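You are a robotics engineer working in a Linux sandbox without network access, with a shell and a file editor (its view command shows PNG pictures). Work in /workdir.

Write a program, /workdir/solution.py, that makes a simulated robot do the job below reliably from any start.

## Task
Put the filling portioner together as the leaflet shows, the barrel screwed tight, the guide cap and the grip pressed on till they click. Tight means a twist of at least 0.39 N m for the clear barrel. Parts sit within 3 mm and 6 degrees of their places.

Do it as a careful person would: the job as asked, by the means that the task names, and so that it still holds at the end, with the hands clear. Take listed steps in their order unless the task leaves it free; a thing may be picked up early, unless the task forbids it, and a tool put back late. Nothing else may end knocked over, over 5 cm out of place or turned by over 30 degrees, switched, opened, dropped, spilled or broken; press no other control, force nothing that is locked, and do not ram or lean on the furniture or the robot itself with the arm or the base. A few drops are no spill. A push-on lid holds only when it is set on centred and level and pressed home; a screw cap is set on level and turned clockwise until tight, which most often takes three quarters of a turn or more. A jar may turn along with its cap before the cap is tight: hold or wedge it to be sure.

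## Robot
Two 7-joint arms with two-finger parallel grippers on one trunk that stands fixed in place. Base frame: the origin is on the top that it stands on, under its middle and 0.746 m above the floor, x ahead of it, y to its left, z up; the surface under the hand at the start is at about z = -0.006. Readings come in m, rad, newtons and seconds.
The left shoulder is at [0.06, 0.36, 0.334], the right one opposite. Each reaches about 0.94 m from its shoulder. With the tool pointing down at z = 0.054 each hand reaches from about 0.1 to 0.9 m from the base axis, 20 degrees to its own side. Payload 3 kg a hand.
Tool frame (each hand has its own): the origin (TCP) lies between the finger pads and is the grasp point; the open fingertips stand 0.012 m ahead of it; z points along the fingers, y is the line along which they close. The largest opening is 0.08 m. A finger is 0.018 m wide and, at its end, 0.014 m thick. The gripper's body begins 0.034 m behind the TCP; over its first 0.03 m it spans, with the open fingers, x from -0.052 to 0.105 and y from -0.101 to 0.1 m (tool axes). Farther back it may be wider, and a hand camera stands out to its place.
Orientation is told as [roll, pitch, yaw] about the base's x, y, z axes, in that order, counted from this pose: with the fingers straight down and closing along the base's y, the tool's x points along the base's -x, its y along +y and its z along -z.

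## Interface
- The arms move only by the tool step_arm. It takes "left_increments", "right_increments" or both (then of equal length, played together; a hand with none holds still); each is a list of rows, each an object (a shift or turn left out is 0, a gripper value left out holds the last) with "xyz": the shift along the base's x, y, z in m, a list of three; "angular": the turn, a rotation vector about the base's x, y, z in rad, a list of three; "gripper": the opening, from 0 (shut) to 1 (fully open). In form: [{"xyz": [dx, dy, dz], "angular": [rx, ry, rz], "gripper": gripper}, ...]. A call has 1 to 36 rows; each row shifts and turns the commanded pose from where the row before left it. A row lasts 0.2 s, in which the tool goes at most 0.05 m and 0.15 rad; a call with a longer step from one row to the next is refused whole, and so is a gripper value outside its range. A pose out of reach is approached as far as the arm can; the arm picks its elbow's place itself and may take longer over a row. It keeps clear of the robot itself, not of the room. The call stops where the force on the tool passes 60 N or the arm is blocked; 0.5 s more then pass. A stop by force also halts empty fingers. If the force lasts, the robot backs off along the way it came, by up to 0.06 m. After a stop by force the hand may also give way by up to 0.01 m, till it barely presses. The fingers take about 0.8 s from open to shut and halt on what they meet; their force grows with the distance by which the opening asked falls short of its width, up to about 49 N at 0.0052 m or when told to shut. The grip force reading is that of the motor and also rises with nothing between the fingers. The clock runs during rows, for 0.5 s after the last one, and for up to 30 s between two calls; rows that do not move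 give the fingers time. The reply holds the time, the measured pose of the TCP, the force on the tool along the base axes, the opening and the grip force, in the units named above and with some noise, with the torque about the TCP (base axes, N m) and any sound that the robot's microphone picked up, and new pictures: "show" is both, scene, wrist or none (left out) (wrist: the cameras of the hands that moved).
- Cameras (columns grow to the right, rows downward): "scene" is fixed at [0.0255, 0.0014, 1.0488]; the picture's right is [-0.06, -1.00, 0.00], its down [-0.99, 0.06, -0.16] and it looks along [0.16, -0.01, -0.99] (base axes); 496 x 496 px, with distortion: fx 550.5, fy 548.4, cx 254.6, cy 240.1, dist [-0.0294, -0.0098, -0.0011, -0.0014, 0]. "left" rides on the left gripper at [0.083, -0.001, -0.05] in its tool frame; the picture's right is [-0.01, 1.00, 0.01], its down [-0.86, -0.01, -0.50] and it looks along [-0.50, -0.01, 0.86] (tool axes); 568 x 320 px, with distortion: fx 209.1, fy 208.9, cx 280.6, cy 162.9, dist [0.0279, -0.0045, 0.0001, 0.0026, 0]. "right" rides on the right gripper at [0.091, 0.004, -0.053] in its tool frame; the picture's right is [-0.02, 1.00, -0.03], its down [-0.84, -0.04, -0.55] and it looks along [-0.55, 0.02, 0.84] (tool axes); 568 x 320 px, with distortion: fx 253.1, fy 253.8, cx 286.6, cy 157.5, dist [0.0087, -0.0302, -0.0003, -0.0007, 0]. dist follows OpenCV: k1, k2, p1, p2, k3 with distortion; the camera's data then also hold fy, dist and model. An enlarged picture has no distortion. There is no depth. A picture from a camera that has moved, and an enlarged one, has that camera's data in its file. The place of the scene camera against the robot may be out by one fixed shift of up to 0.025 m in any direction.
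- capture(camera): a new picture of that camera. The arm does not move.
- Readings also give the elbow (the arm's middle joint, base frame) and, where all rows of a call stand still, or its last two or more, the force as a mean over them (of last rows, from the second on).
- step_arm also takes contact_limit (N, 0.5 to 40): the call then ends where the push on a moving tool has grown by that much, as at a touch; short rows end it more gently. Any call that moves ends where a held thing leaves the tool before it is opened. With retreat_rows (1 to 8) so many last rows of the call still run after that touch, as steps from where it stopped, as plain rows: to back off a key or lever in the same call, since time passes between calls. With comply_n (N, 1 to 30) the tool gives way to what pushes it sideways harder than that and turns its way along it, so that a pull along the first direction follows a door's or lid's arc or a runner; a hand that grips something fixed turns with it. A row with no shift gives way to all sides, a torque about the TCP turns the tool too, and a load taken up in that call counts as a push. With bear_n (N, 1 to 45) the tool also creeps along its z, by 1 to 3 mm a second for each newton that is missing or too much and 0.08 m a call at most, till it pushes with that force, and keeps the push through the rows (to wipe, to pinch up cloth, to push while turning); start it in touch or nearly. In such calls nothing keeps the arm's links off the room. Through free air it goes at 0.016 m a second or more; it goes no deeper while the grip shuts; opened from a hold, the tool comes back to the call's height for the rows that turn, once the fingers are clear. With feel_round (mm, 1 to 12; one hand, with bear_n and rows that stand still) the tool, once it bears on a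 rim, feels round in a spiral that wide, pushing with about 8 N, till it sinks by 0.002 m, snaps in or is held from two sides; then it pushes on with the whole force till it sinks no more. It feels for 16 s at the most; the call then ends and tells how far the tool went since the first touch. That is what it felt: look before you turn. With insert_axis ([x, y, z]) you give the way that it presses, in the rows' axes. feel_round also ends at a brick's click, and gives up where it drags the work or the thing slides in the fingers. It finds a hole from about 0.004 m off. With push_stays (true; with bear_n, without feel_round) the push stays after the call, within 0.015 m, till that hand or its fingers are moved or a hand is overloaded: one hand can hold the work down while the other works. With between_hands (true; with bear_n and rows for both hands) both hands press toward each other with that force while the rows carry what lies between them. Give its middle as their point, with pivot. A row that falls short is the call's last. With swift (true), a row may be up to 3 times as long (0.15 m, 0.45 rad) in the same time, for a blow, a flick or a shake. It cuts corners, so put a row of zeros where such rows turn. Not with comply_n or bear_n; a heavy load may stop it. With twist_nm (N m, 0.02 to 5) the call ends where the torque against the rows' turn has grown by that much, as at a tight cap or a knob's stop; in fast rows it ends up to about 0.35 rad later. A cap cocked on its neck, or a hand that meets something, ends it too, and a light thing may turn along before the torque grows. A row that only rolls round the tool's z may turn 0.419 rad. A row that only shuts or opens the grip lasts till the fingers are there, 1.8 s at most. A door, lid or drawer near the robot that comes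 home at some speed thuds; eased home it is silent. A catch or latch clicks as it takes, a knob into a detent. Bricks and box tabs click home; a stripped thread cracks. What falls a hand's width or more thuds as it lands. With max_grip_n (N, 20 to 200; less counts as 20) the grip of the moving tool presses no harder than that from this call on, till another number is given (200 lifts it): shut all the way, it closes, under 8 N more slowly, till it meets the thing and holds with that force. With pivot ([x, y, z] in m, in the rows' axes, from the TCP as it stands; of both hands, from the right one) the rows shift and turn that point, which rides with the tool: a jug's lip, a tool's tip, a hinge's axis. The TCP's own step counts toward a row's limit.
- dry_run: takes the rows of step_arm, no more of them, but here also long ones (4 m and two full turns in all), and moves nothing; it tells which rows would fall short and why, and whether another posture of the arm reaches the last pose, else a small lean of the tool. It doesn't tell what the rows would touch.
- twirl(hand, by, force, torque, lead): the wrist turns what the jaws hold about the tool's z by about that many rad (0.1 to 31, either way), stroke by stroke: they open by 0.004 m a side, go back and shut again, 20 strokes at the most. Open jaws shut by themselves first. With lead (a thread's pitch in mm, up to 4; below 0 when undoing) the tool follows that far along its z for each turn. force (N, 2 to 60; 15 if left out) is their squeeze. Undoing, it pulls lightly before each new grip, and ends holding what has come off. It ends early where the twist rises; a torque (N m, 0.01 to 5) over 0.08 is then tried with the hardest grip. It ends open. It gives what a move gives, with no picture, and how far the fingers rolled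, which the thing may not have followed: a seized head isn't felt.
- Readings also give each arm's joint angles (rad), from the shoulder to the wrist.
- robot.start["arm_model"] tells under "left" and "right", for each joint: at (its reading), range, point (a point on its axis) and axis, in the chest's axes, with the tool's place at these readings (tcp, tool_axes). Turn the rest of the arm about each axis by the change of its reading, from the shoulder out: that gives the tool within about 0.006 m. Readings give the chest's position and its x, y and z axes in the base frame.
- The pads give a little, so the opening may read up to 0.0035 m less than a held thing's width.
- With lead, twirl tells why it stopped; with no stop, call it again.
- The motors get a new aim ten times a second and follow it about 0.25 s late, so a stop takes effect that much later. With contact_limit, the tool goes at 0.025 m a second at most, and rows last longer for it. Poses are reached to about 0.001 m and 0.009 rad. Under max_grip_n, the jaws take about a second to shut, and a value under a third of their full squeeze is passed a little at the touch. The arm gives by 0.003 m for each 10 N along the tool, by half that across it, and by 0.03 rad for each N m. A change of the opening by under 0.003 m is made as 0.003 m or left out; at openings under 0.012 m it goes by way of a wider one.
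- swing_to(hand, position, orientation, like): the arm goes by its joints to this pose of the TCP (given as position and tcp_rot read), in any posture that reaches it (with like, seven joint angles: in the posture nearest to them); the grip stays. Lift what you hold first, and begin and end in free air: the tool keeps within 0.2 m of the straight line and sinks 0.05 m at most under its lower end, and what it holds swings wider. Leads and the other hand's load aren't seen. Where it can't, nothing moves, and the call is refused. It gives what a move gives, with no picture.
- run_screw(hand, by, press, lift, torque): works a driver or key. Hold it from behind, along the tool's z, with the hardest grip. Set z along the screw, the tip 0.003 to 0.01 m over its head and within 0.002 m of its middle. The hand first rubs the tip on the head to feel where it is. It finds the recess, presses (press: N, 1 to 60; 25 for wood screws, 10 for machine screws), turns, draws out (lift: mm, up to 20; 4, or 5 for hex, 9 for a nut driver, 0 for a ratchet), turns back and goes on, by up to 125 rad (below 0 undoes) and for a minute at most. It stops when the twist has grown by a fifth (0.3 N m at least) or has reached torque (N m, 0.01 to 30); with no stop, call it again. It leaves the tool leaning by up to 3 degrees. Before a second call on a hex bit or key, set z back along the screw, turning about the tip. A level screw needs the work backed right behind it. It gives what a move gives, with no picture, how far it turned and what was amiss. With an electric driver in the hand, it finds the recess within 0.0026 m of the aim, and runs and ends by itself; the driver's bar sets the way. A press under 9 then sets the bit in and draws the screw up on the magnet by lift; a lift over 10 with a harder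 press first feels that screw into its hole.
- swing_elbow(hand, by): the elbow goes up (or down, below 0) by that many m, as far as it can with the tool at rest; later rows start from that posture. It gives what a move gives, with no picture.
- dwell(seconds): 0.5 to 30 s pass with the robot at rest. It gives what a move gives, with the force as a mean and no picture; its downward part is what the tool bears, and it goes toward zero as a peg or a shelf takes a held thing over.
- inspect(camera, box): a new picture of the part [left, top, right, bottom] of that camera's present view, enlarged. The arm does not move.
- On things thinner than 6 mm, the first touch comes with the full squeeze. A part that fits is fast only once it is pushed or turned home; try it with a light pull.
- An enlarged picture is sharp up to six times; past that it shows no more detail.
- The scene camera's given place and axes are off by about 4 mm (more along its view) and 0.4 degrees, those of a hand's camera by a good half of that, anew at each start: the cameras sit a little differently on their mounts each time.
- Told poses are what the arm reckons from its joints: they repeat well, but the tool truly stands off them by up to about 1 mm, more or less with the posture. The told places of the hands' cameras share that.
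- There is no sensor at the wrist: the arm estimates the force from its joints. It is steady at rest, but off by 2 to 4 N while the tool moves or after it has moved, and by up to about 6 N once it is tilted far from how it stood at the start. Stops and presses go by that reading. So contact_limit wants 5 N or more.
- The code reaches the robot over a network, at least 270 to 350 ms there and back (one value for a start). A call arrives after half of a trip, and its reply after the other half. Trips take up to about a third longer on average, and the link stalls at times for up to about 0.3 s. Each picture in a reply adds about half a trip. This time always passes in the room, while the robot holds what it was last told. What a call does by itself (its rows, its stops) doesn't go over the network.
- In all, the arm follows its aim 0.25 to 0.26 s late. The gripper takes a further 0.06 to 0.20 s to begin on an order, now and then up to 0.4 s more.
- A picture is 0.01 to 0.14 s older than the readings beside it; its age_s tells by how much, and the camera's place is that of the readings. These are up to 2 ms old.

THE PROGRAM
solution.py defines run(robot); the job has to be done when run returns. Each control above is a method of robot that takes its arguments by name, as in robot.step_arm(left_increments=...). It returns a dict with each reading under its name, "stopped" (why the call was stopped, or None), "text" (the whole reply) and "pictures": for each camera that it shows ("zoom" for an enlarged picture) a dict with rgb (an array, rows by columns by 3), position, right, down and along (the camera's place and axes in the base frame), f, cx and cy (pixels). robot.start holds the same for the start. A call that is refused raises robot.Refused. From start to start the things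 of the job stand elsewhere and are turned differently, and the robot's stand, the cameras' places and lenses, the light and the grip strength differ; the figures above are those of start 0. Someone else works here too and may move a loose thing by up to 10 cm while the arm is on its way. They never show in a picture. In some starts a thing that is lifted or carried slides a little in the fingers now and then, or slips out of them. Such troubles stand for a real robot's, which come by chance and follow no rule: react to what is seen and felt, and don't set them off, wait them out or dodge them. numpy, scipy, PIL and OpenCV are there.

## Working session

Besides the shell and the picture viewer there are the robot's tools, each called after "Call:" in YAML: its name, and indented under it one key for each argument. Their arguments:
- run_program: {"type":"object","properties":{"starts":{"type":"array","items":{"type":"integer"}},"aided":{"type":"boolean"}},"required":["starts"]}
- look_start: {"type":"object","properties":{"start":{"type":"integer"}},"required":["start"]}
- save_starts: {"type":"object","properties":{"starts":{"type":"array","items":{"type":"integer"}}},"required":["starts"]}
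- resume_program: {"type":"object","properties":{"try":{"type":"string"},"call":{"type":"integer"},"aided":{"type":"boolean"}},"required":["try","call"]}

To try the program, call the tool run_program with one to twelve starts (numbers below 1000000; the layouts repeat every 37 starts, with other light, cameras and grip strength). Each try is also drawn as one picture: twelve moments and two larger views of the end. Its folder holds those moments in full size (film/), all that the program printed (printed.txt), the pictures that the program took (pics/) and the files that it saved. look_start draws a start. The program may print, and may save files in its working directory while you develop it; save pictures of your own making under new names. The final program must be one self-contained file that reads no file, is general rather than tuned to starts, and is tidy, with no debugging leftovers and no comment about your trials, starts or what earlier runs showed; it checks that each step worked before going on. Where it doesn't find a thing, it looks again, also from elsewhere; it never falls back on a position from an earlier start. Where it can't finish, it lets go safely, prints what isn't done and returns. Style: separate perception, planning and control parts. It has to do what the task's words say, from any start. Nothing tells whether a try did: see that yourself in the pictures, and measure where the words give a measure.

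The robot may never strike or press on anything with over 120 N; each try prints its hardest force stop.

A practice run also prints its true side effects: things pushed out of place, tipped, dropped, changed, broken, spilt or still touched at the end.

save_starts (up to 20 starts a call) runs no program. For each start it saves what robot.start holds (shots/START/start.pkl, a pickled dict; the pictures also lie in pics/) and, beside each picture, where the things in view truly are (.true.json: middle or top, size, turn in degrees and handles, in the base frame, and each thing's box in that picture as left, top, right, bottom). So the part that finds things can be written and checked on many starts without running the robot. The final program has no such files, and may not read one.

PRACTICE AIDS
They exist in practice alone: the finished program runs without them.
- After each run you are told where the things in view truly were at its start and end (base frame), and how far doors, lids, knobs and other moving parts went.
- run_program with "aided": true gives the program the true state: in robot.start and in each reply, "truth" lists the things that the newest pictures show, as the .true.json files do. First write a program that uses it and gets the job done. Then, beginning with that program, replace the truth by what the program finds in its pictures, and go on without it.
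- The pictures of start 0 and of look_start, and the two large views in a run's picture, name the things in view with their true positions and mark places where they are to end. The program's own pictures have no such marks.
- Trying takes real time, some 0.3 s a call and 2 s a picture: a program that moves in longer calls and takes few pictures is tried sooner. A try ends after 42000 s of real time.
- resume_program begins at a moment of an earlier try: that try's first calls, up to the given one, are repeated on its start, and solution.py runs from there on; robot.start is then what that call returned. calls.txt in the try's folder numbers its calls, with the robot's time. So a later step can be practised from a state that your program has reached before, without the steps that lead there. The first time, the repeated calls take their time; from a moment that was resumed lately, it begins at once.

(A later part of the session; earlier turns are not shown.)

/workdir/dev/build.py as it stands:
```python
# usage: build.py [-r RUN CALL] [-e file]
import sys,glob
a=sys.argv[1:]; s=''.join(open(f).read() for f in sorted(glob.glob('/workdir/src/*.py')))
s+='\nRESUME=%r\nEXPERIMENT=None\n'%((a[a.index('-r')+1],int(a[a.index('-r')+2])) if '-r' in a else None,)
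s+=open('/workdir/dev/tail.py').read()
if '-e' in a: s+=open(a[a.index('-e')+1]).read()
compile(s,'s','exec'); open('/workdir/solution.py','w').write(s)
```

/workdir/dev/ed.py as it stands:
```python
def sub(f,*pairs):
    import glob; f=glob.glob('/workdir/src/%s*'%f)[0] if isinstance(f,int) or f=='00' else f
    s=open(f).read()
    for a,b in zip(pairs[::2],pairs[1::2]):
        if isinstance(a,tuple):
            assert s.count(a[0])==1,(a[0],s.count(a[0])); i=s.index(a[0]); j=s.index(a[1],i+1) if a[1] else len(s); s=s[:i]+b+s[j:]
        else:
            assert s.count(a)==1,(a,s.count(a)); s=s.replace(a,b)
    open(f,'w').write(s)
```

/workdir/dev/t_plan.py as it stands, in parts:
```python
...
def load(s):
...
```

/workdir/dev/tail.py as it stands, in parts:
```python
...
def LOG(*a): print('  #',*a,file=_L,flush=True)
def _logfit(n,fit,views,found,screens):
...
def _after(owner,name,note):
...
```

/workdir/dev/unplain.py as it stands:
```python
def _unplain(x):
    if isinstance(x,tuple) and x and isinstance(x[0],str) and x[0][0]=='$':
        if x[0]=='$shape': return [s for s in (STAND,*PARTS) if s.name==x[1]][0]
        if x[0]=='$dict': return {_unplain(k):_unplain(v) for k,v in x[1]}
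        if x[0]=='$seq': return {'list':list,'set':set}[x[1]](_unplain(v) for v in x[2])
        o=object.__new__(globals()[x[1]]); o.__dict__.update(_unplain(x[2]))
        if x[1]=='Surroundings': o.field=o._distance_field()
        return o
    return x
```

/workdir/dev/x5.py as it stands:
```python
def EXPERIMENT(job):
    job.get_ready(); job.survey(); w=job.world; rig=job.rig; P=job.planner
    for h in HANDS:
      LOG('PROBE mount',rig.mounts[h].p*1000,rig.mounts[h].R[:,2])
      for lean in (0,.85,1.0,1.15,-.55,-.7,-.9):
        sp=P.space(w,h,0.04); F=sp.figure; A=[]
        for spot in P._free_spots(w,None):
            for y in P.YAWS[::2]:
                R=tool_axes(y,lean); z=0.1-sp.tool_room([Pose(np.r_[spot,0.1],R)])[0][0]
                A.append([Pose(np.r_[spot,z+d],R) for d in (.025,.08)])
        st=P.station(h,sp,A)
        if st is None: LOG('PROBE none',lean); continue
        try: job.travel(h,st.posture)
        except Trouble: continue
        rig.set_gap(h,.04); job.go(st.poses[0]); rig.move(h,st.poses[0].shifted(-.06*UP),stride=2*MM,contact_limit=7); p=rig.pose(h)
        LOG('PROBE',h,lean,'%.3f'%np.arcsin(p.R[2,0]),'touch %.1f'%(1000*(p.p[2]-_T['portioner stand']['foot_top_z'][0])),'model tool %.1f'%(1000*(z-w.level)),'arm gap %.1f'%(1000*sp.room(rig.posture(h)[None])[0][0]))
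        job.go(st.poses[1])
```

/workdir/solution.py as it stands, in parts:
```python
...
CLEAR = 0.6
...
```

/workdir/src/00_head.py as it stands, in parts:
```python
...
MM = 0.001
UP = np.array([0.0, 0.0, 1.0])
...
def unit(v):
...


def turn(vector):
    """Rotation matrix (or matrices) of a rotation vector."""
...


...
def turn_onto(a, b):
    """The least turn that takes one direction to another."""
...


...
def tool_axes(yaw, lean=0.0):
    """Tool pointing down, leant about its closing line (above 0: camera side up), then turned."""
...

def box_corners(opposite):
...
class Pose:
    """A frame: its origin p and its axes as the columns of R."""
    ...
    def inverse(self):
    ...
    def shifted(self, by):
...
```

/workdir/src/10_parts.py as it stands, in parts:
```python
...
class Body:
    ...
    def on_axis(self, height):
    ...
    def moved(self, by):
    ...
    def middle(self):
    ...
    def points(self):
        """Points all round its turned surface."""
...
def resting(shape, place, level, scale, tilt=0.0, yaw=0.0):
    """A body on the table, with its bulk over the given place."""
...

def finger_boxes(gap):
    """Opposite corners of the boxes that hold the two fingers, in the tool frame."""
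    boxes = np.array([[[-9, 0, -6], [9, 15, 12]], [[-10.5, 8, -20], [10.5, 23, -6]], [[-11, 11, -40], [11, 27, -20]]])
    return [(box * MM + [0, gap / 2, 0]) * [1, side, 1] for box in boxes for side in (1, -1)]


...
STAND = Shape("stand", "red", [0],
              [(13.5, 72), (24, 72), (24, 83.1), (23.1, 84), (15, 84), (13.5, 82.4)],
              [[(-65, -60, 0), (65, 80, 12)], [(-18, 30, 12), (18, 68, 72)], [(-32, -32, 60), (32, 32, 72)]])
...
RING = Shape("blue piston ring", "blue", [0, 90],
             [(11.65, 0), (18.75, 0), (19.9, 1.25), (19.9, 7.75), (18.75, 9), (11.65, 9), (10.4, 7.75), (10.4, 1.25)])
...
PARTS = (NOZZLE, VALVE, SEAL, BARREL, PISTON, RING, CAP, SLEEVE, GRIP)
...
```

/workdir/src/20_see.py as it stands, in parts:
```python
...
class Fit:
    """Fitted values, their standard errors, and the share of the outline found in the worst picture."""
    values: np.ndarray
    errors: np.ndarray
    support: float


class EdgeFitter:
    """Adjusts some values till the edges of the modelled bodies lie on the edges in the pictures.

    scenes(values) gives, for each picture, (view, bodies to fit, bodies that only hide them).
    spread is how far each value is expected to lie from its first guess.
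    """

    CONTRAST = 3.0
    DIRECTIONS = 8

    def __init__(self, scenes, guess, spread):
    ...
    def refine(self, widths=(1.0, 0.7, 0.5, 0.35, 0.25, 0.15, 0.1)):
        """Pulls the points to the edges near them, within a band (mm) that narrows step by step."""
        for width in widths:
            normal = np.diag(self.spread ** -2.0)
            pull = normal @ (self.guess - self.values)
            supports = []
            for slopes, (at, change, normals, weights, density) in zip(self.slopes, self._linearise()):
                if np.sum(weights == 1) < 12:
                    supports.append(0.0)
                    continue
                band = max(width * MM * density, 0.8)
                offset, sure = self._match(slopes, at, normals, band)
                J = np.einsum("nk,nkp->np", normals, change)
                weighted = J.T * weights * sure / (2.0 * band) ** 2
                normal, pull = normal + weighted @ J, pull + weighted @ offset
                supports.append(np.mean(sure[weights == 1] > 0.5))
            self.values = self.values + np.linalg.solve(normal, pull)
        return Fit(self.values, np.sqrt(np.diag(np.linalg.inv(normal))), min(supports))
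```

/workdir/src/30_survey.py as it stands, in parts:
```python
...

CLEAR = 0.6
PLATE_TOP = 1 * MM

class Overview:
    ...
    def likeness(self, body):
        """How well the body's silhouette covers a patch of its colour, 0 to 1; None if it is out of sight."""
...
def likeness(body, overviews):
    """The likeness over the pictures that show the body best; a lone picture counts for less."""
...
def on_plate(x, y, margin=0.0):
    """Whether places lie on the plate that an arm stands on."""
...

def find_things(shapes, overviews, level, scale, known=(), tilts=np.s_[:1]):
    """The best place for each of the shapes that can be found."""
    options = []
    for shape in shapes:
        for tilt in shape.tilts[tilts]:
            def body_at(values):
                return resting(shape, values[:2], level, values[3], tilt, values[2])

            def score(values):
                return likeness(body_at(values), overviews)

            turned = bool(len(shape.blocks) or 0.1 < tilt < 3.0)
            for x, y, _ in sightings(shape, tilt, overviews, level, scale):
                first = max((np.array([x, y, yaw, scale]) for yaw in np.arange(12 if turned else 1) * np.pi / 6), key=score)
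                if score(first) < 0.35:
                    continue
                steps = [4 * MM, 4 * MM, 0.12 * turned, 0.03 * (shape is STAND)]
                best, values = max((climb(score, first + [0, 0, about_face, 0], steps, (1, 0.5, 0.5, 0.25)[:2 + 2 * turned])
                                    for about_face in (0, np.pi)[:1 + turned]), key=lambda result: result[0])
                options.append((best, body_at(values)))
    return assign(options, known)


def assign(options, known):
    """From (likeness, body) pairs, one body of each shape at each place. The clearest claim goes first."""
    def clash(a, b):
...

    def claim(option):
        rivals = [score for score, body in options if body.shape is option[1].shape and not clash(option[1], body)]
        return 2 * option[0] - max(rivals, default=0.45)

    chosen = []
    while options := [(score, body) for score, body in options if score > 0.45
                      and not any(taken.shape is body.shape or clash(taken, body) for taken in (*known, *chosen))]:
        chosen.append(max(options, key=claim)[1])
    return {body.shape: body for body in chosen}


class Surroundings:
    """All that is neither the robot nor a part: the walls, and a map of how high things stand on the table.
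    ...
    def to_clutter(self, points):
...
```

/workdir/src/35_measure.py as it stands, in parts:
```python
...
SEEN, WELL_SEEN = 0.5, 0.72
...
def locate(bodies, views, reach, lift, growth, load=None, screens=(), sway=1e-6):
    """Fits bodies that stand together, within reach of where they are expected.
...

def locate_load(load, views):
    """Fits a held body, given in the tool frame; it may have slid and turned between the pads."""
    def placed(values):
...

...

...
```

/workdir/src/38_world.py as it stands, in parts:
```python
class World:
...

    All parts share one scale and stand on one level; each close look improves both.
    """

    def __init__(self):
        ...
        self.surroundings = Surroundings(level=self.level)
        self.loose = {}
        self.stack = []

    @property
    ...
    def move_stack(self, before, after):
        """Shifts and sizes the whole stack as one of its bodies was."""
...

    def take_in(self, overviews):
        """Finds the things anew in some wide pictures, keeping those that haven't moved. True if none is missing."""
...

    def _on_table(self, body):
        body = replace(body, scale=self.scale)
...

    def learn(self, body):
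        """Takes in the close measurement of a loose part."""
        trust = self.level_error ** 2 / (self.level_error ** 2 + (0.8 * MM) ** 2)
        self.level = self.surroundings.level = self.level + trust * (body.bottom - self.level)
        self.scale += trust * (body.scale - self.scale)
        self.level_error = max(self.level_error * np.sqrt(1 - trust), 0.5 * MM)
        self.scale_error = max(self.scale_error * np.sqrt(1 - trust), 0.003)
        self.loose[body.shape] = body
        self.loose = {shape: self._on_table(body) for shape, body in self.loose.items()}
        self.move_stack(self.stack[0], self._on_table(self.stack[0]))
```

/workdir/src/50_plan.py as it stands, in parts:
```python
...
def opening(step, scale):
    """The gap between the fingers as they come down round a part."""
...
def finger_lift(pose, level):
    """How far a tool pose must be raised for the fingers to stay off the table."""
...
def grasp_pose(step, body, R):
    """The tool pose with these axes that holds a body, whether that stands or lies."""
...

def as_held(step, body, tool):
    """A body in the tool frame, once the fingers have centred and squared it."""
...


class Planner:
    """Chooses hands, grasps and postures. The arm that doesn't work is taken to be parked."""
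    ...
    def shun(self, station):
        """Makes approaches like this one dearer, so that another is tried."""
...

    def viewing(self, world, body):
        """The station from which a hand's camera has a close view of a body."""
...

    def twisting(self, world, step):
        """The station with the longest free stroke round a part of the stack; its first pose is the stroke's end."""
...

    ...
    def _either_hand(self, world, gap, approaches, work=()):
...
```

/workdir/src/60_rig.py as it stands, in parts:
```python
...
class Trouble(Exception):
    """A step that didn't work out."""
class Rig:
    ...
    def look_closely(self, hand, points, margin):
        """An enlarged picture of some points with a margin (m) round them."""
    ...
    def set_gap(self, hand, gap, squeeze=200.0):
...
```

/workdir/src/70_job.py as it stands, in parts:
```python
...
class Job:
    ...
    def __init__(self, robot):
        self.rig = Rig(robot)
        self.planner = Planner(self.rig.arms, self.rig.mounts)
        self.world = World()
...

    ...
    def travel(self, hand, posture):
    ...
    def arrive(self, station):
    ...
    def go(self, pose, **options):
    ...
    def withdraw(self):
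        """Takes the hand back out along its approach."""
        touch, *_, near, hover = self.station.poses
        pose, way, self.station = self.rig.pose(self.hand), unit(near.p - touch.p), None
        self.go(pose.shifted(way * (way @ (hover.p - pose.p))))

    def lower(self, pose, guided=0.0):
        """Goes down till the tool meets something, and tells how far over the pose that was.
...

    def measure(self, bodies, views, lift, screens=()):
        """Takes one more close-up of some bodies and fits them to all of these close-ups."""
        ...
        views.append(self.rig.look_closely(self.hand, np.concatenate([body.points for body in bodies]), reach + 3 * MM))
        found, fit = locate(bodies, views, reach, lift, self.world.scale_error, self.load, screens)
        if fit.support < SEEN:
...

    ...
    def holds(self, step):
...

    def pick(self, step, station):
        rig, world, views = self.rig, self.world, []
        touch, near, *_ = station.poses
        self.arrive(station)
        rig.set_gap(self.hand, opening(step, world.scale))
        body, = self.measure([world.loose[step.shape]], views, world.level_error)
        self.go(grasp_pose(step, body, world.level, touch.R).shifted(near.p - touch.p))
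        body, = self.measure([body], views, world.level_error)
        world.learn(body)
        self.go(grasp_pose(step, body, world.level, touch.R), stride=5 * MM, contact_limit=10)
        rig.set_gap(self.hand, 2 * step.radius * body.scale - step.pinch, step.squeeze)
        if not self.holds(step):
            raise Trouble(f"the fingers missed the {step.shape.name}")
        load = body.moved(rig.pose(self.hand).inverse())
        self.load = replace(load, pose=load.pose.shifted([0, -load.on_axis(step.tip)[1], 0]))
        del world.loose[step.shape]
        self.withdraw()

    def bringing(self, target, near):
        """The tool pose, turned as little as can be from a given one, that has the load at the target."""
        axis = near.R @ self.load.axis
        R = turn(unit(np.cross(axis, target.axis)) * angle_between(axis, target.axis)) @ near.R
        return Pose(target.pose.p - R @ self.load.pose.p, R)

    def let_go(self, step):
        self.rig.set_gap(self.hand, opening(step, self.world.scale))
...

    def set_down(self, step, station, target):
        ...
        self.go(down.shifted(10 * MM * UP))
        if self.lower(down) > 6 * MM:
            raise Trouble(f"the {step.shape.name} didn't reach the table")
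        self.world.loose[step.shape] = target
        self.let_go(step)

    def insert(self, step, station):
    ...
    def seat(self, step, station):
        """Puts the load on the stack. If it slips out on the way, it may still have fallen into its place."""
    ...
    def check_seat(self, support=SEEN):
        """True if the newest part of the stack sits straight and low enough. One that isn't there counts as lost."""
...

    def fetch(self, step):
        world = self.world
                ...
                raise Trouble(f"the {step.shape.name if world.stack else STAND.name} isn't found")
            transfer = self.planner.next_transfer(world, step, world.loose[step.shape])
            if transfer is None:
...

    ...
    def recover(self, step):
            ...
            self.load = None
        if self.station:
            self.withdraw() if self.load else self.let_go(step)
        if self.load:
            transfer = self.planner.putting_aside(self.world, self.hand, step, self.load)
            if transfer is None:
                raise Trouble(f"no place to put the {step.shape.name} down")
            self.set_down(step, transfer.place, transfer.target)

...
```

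```bash
cd /workdir && cp -r src /tmp/src_bak2 && cat > tmp/e.py <<'EOF'
exec(open('dev/ed.py').read())
sub(20,('    """Fitted values, their standard errors','\n\nclass EdgeFitter'),'''    """Fitted values, the share of the outline found in the worst picture, and edge points found less those missed."""
    values: np.ndarray
    support: float
    evidence: float
''',
'''            supports = []
''','''            supports, evidence = [], 0.0
''',
'''                    supports.append(0.0)
''','',
'''                supports.append(np.mean(sure[weights == 1] > 0.5))
''','''                supports.append(np.mean(sure[weights == 1] > 0.5))
                evidence += weights @ (2 * sure - 1)
''',
'return Fit(self.values, np.sqrt(np.diag(np.linalg.inv(normal))), min(supports))','return Fit(self.values, min(supports, default=0.0), evidence)')
sub(10,'''def finger_boxes(gap):''','''def distinct_yaws(shape, tilt):
    """The headings that are worth trying for a shape that rests at some tilt."""
    return np.arange(12 if len(shape.blocks) or 0.1 < tilt < 3.0 else 1) * np.pi / 6


def finger_boxes(gap):''')
sub(35,'''def locate_load(load, views):''','''def identify(body, views, level):
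    """Fits a part in each way that it can rest about where it is thought to be, and keeps the best fit."""
    shape, place = body.shape, body.on_axis(body.shape.bulk)
    guesses = [resting(shape, place, level + 2 * MM, body.scale, tilt, body.yaw + yaw)
               for tilt in shape.tilts for yaw in distinct_yaws(shape, tilt)]
    (found,), fit = max((locate([guess], views, 12 * MM, 3 * MM, 1e-6, sway=0.1) for guess in guesses),
                        key=lambda result: result[1].evidence)
    return found, fit


def locate_load(load, views):''')
sub(30,'''def find_things(shapes, overviews, level, scale, known=(), tilts=np.s_[:1]):
    """The best place for each of the shapes that can be found."""
''','''def candidates(shapes, overviews, level, scale, tilts=np.s_[:1]):
    """The ways in which the shapes may be resting on the table, each with its likeness."""
''',
'''            turned = bool(len(shape.blocks) or 0.1 < tilt < 3.0)
''','''            yaws = distinct_yaws(shape, tilt)
            turned = len(yaws) > 1
''',
'for yaw in np.arange(12 if turned else 1) * np.pi / 6), key=score)','for yaw in yaws), key=score)',
'    return assign(options, known)\n','    return [(score, body) for score, body in options if score > FAINT]\n',
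'CLEAR = 0.6\n','FAINT, CLEAR = 0.45, 0.6\n',
'def assign(options, known):','def assign(options, known=()):',
'default=0.45)','default=FAINT)',
'''for score, body in options if score > 0.45
                      and not any(''','''for score, body in options
                      if not any(''')
sub(38,'''    All parts share one scale and stand on one level; each close look improves both.
''','''    All parts share one scale and stand on one level; each close look improves both.
    Doubtful are the parts that may have been tipped over.
''',
'''        self.loose = {}
        self.stack = []
''','''        self.first_seen = None
        self.loose, self.doubtful, self.ruled_out = {}, set(), []
        self.stack = []
''',
('    def take_in(self','    def _on_table'),'''    def _handicap(self, body):
        """Counts against a place where something else stood at first, or where a close look didn't find this part."""
        looks = sum(was.shape is body.shape and np.linalg.norm(was.middle - body.middle) < 0.025 for was in self.ruled_out)
        return 0.15 * (looks + bool(self.first_seen and self.first_seen.to_clutter(body.middle[None])[0] < 2 * MM))

    def take_in(self, overviews):
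        """Finds the things anew in some wide pictures, keeping those that haven't moved. True if none is missing."""
        stand = assign(candidates([STAND], overviews, self.level, self.scale)).get(STAND)
        if stand and not self.stack:
            self.scale = stand.scale / 1.025
            self.stack = [replace(stand, scale=self.scale)]
        elif stand and np.linalg.norm(stand.pose.p - self.stack[0].pose.p) > 8 * MM:
            self.stack = [body.moved(stand.pose @ self.stack[0].pose.inverse()) for body in self.stack]
        wanted, loose = PARTS[len(self.stack[1:]):], self.loose
        for any_tilt in (True,) if self.first_seen else (False, True):
            loose = {shape: body for shape, body in loose.items() if likeness(body, overviews) > CLEAR + self._handicap(body)}
            options = candidates([shape for shape in wanted if shape not in loose], overviews, self.level, self.scale, any_tilt)
            found = assign([(score - self._handicap(body), body) for score, body in options], [*self.stack, *loose.values()])
            self.doubtful |= {shape for shape in found if any_tilt}
            loose |= found
        self.loose = loose
        self.surroundings = Surroundings(overviews, self.level, self.bodies)
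        complete = stand is not None and len(loose) == len(wanted) and not any(map(self._handicap, loose.values()))
        if complete and not self.first_seen:
            self.first_seen = self.surroundings
        return complete

''',
('    def learn(self',None),'''    def learn(self, body):
        """Takes in the close measurement of a loose part. One that rests on something else says nothing of the table."""
        self.loose[body.shape] = body
        if abs(body.bottom - self.level) > 3 * self.level_error + MM or on_plate(*body.points.T[:2]).any():
            return
        trust = self.level_error ** 2 / (self.level_error ** 2 + (0.8 * MM) ** 2)
        self.level = self.surroundings.level = self.level + trust * (body.bottom - self.level)
        self.scale += trust * (body.scale - self.scale)
        self.level_error = max(self.level_error * np.sqrt(1 - trust), 0.5 * MM)
        self.scale_error = max(self.scale_error * np.sqrt(1 - trust), 0.003)
        self.loose = {shape: self._on_table(body) for shape, body in self.loose.items()}
        self.move_stack(self.stack[0], self._on_table(self.stack[0]))
''')
sub(30,'scale, tilts=np.s_[:1]):','scale, any_tilt=False):','for tilt in shape.tilts[tilts]:','for tilt in shape.tilts[:None if any_tilt else 1]:')
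sub(50,('    def viewing(self','    def twisting'),'''    def viewing(self, world, body, earlier=None):
        """The station for a close, slanting view of a body, from another side than an earlier one."""
        for lean, back in ((-0.3, 0.14), (0.0, 0.14), (0.0, 0.2), (0.4, 0.2), (0.0, 0.3)):
            axes = [tool_axes(yaw, lean) for yaw in self.YAWS[::2]]
            axes = [R for R in axes if earlier is None or R[:, 1] @ earlier.poses[0].R[:, 1] < 0.2]
            if station := self._either_hand(world, 0.08, [[Pose(body.middle - back * R[:, 2], R)] for R in axes]):
                return station
        return None

''',
'''def as_held(step, body, tool):''','''def adapted(touch, step, planned, body):
    """A grasp that was planned on one body, for the body as it is measured."""
    R = turn((body.yaw - planned.yaw) * planned.lying * UP)
    return grasp_pose(step, body, R @ touch.R).shifted(R @ (touch.p - grasp_pose(step, planned, touch.R).p))


def as_held(step, body, tool):''')
sub(70,'Planner(self.rig.arms, self.rig.mounts)','Planner(self.rig.arms)',
'''        pose, way, self.station = self.rig.pose(self.hand), unit(near.p - touch.p), None
        self.go(pose.shifted(way * (way @ (hover.p - pose.p))))
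''','''        pose, way = self.rig.pose(self.hand), unit(near.p - touch.p)
        self.go(pose.shifted(way * (way @ (hover.p - pose.p))))
        self.station = None
''',
'''    def measure(self, bodies, views, lift, screens=()):''','''    def face(self, body, earlier=None):
        """Brings a camera near a body."""
        station = self.planner.viewing(self.world, body, earlier)
        if station:
            self.planner.shun(station)
            self.travel(station.hand, station.posture)
            self.rig.set_gap(self.hand, 0.08)
        return station

    def examine(self, body):
        """Finds out from two sides how a part rests."""
        world, views, station = self.world, [], None
        around = body.on_axis(body.shape.bulk)
        corners = around + np.linalg.norm(body.points - around, axis=1).max() * box_corners([(-1, -1, -0.3), (1, 1, 0.7)])
        while len(views) < 2 and (station := self.face(body, station)):
            views.append(self.rig.look_closely(self.hand, corners, 8 * MM))
        found, fit = identify(body, views, world.level)
        if fit.support < SEEN:
            world.ruled_out.append(world.loose.pop(body.shape))
            raise Trouble(f"the {body.shape.name} isn't where it seemed to be")
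        world.loose[body.shape] = found
        world.doubtful.discard(body.shape)

    def measure(self, bodies, views, lift, sway=1e-6):''',
'self.world.scale_error, self.load, screens)','self.world.scale_error, self.load, sway=sway)',
('    def pick(self','    def let_go'),'''    def pick(self, step, station):
        rig, world, views = self.rig, self.world, []
        touch, near, *_ = station.poses
        planned = world.loose[step.shape]
        sway = 1e-6 if abs(planned.tilt - step.shape.tilts).min() < 1e-3 else 0.05
        self.arrive(station)
        rig.set_gap(self.hand, opening(step, world.scale))
        body, = self.measure([planned], views, world.level_error, sway)
        self.go(adapted(touch, step, planned, body).shifted(near.p - touch.p))
        world.learn(*self.measure([body], views, world.level_error, sway))
        self.go(adapted(touch, step, planned, world.loose[step.shape]), stride=5 * MM, contact_limit=10)
        rig.set_gap(self.hand, 2 * step.radius * world.scale - step.pinch, step.squeeze)
        if not self.holds(step):
            raise Trouble(f"the fingers missed the {step.shape.name}")
        self.load = as_held(step, world.loose.pop(step.shape), rig.pose(self.hand))
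        self.withdraw()

    def bringing(self, target, near):
        """The tool pose, turned as little as can be from a given one, that has the load at the target."""
        R = turn_onto(near.R @ self.load.axis, target.axis) @ near.R
        pose = Pose(target.pose.p - R @ self.load.pose.p, R)
        return pose.shifted(finger_lift(pose, self.world.level) * UP)

''',
'''        if self.lower(down) > 6 * MM:''','''        if self.lower(down) > 9 * MM:''',
'''        self.world.loose[step.shape] = target
''','''        self.world.loose[step.shape] = target
        self.world.doubtful.add(step.shape)
''',
('    def fetch(self','            transfer = self.planner.next_transfer'),'''    def seek_on_stack(self, step):
        """A part that is nowhere on the table may have fallen into its place."""
        body = self.world.seat(step, step.fall * (step.shape is not RING))
        if not self.face(body):
            raise Trouble(f"the {step.shape.name} isn't found")
        self.world.stack.append(body)
        self.check_seat(WELL_SEEN)

    def fetch(self, step):
        world = self.world
        if not world.stack:
            raise Trouble("the stand isn't found")
        while world.stack[-1].shape is not step.shape:
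            if step.shape not in world.loose:
                return self.seek_on_stack(step)
            if step.shape in world.doubtful:
                self.examine(world.loose[step.shape])
''',
'''        if self.station:
            self.withdraw() if self.load else self.let_go(step)
''','''        try:
            if self.station:
                self.withdraw() if self.load else self.let_go(step)
        finally:
            self.station = None
''',
'''            except Trouble:
                if attempt''','''            except Trouble:
                self.world.doubtful.add(step.shape)
                if attempt''')
EOF
python3 tmp/e.py && grep -n "find_things" -r dev/*.py src | cut -c1-120; ls runs/027_start25/m*loose* runs/027_start28/m*loose* runs/027_start29/m*loose* | grep pkl
```

```text
dev/t_find.py:6:    F=find_things([STAND],O,-0.004,1.0); sc=F[STAND].scale
dev/t_find.py:7:    F.update(find_things(PARTS,O,-0.004,sc,F.values())); out=[]
dev/t_map.py:7:    F=find_things([STAND],O,-0.004,1.0); sc=F[STAND].scale/1.025
dev/t_map.py:8:    F.update(find_things(PARTS,O,-0.004,sc,F.values()))
runs/027_start25/m037_loose_steel_nozzle.pkl
runs/027_start25/m039_loose_steel_nozzle.pkl
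runs/027_start25/m056_loose_red_valve.pkl
runs/027_start25/m058_loose_red_valve.pkl
runs/027_start25/m088_loose_red_valve.pkl
runs/027_start25/m117_loose_red_valve.pkl
runs/027_start25/m147_loose_red_valve.pkl
runs/027_start28/m036_loose_steel_nozzle.pkl
runs/027_start28/m038_loose_steel_nozzle.pkl
runs/027_start28/m057_loose_red_valve.pkl
runs/027_start28/m059_loose_red_valve.pkl
runs/027_start28/m092_loose_red_valve.pkl
runs/027_start28/m123_loose_red_valve.pkl
runs/027_start28/m154_loose_red_valve.pkl
runs/027_start29/m033_loose_steel_nozzle.pkl
runs/027_start29/m035_loose_steel_nozzle.pkl
runs/027_start29/m066_loose_steel_nozzle.pkl
runs/027_start29/m097_loose_steel_nozzle.pkl
runs/027_start29/m128_loose_steel_nozzle.pkl
```

```bash
cd /workdir && cat > tmp/e.py <<'EOF'
exec(open('dev/ed.py').read())
sub(35,('def identify(','def locate_load'),'''def identify(body, views, level, growth):
    """Fits a part in each way that it can rest about where it is thought to be, and keeps the best fit."""
    shape = body.shape
    guesses = [resting(shape, body.on_axis(shape.bulk), level + 2 * MM, body.scale, tilt, body.yaw + yaw)
               for tilt in shape.tilts for yaw in distinct_yaws(shape, tilt)]
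    (found,), fit = max((locate([guess], views, 12 * MM, 3 * MM, growth, sway=0.1) for guess in guesses),
                        key=lambda result: result[1].evidence)
    for tilt in shape.tilts[abs(shape.tilts - found.tilt) < 0.07]:
        found = resting(shape, found.on_axis(shape.bulk), found.bottom, found.scale, tilt, found.yaw)
    return found, fit


''')
sub(70,'identify(body, views, world.level)','identify(body, views, world.level, world.scale_error)',
'''        world.loose[body.shape] = found
''','''        world.learn(found)
''')
open('dev/tail.py','a').write('''_after(globals(),'identify',lambda r,body,views,*a:[_logfit('ident%d '%k+body.shape.name,r[1],[v],[r[0]],[]) for k,v in enumerate(views)])
def _plan(r,P,w,step,body,stops=2):
    if stops==2 and r: LOG('PLAN',step.shape.name,'tilt %.0f'%np.degrees(body.tilt),r.pick.hand,'lean %.2f -> %.2f'%tuple(np.arctan2(s.poses[0].R[2,0],-s.poses[0].R[2,2]) for s in(r.pick,r.place)),'seated' if r.seated else 'to tilt %.0f'%np.degrees(r.target.tilt),'cost %.1f'%r.cost)
_after(Planner,'next_transfer',_plan)
''')
EOF
python3 tmp/e.py && cat > dev/t_ident.py <<'EOF'
exec(open('/workdir/dev/lib.py').read()); exec(open('/workdir/dev/unplain.py').read())
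for f in sys.argv[1:]:
    V=[]
    for g in f.split(','):
        v,found,scr,T=_unplain(pickle.load(open(glob.glob('runs/'+g+'*.pkl')[0],'rb'))); V.append(v)
    b=found[-1]; t=T[b.shape.name]; t0=time.time()
    lv=T['portioner stand']['centre'][2]-0.042*b.scale
    r,fit=identify(b,V,lv,0.003)
    print(f,b.shape.name,'true',t.get('tilt'),'got %.0f sup %.2f ev %.0f'%(np.degrees(r.tilt),fit.support,fit.evidence),(r.middle-t['centre'])*1000,'%.1fs'%(time.time()-t0))
EOF
python3 dev/t_ident.py 027_start25/m088 027_start25/m117 027_start25/m147 027_start28/m092 027_start28/m123 027_start29/m066 027_start29/m097 027_start28/m057 027_start28/m036
```

```text
027_start25/m088 red valve true 54 got 55 sup 0.97 ev 58 [0.223 0.472 0.953] 2.5s
027_start25/m117 red valve true 54 got 55 sup 0.92 ev 61 [-0.047 -0.288  1.013] 2.5s
027_start25/m147 red valve true 54 got 55 sup 0.94 ev 67 [ 0.722 -0.587  1.238] 2.5s
027_start28/m092 red valve true 90 got 90 sup 0.93 ev 59 [0.721 0.296 2.545] 2.6s
027_start28/m123 red valve true 90 got 90 sup 0.92 ev 64 [-0.744  0.378  1.696] 2.6s
027_start29/m066 steel nozzle true 63 got 63 sup 0.91 ev 104 [-1.271  0.2   -2.401] 1.6s
027_start29/m097 steel nozzle true 63 got 63 sup 0.98 ev 83 [ 1.019 -1.036  2.818] 1.5s
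027_start28/m057 red valve true 0 got 0 sup 0.99 ev 64 [-0.5   -1.15   1.773] 2.6s
027_start28/m036 steel nozzle true 0 got 0 sup 1.00 ev 116 [ 0.352 -0.209  5.612] 1.5s
```

```bash
cd /workdir && python3 dev/build.py
```

```text
(no output)
```

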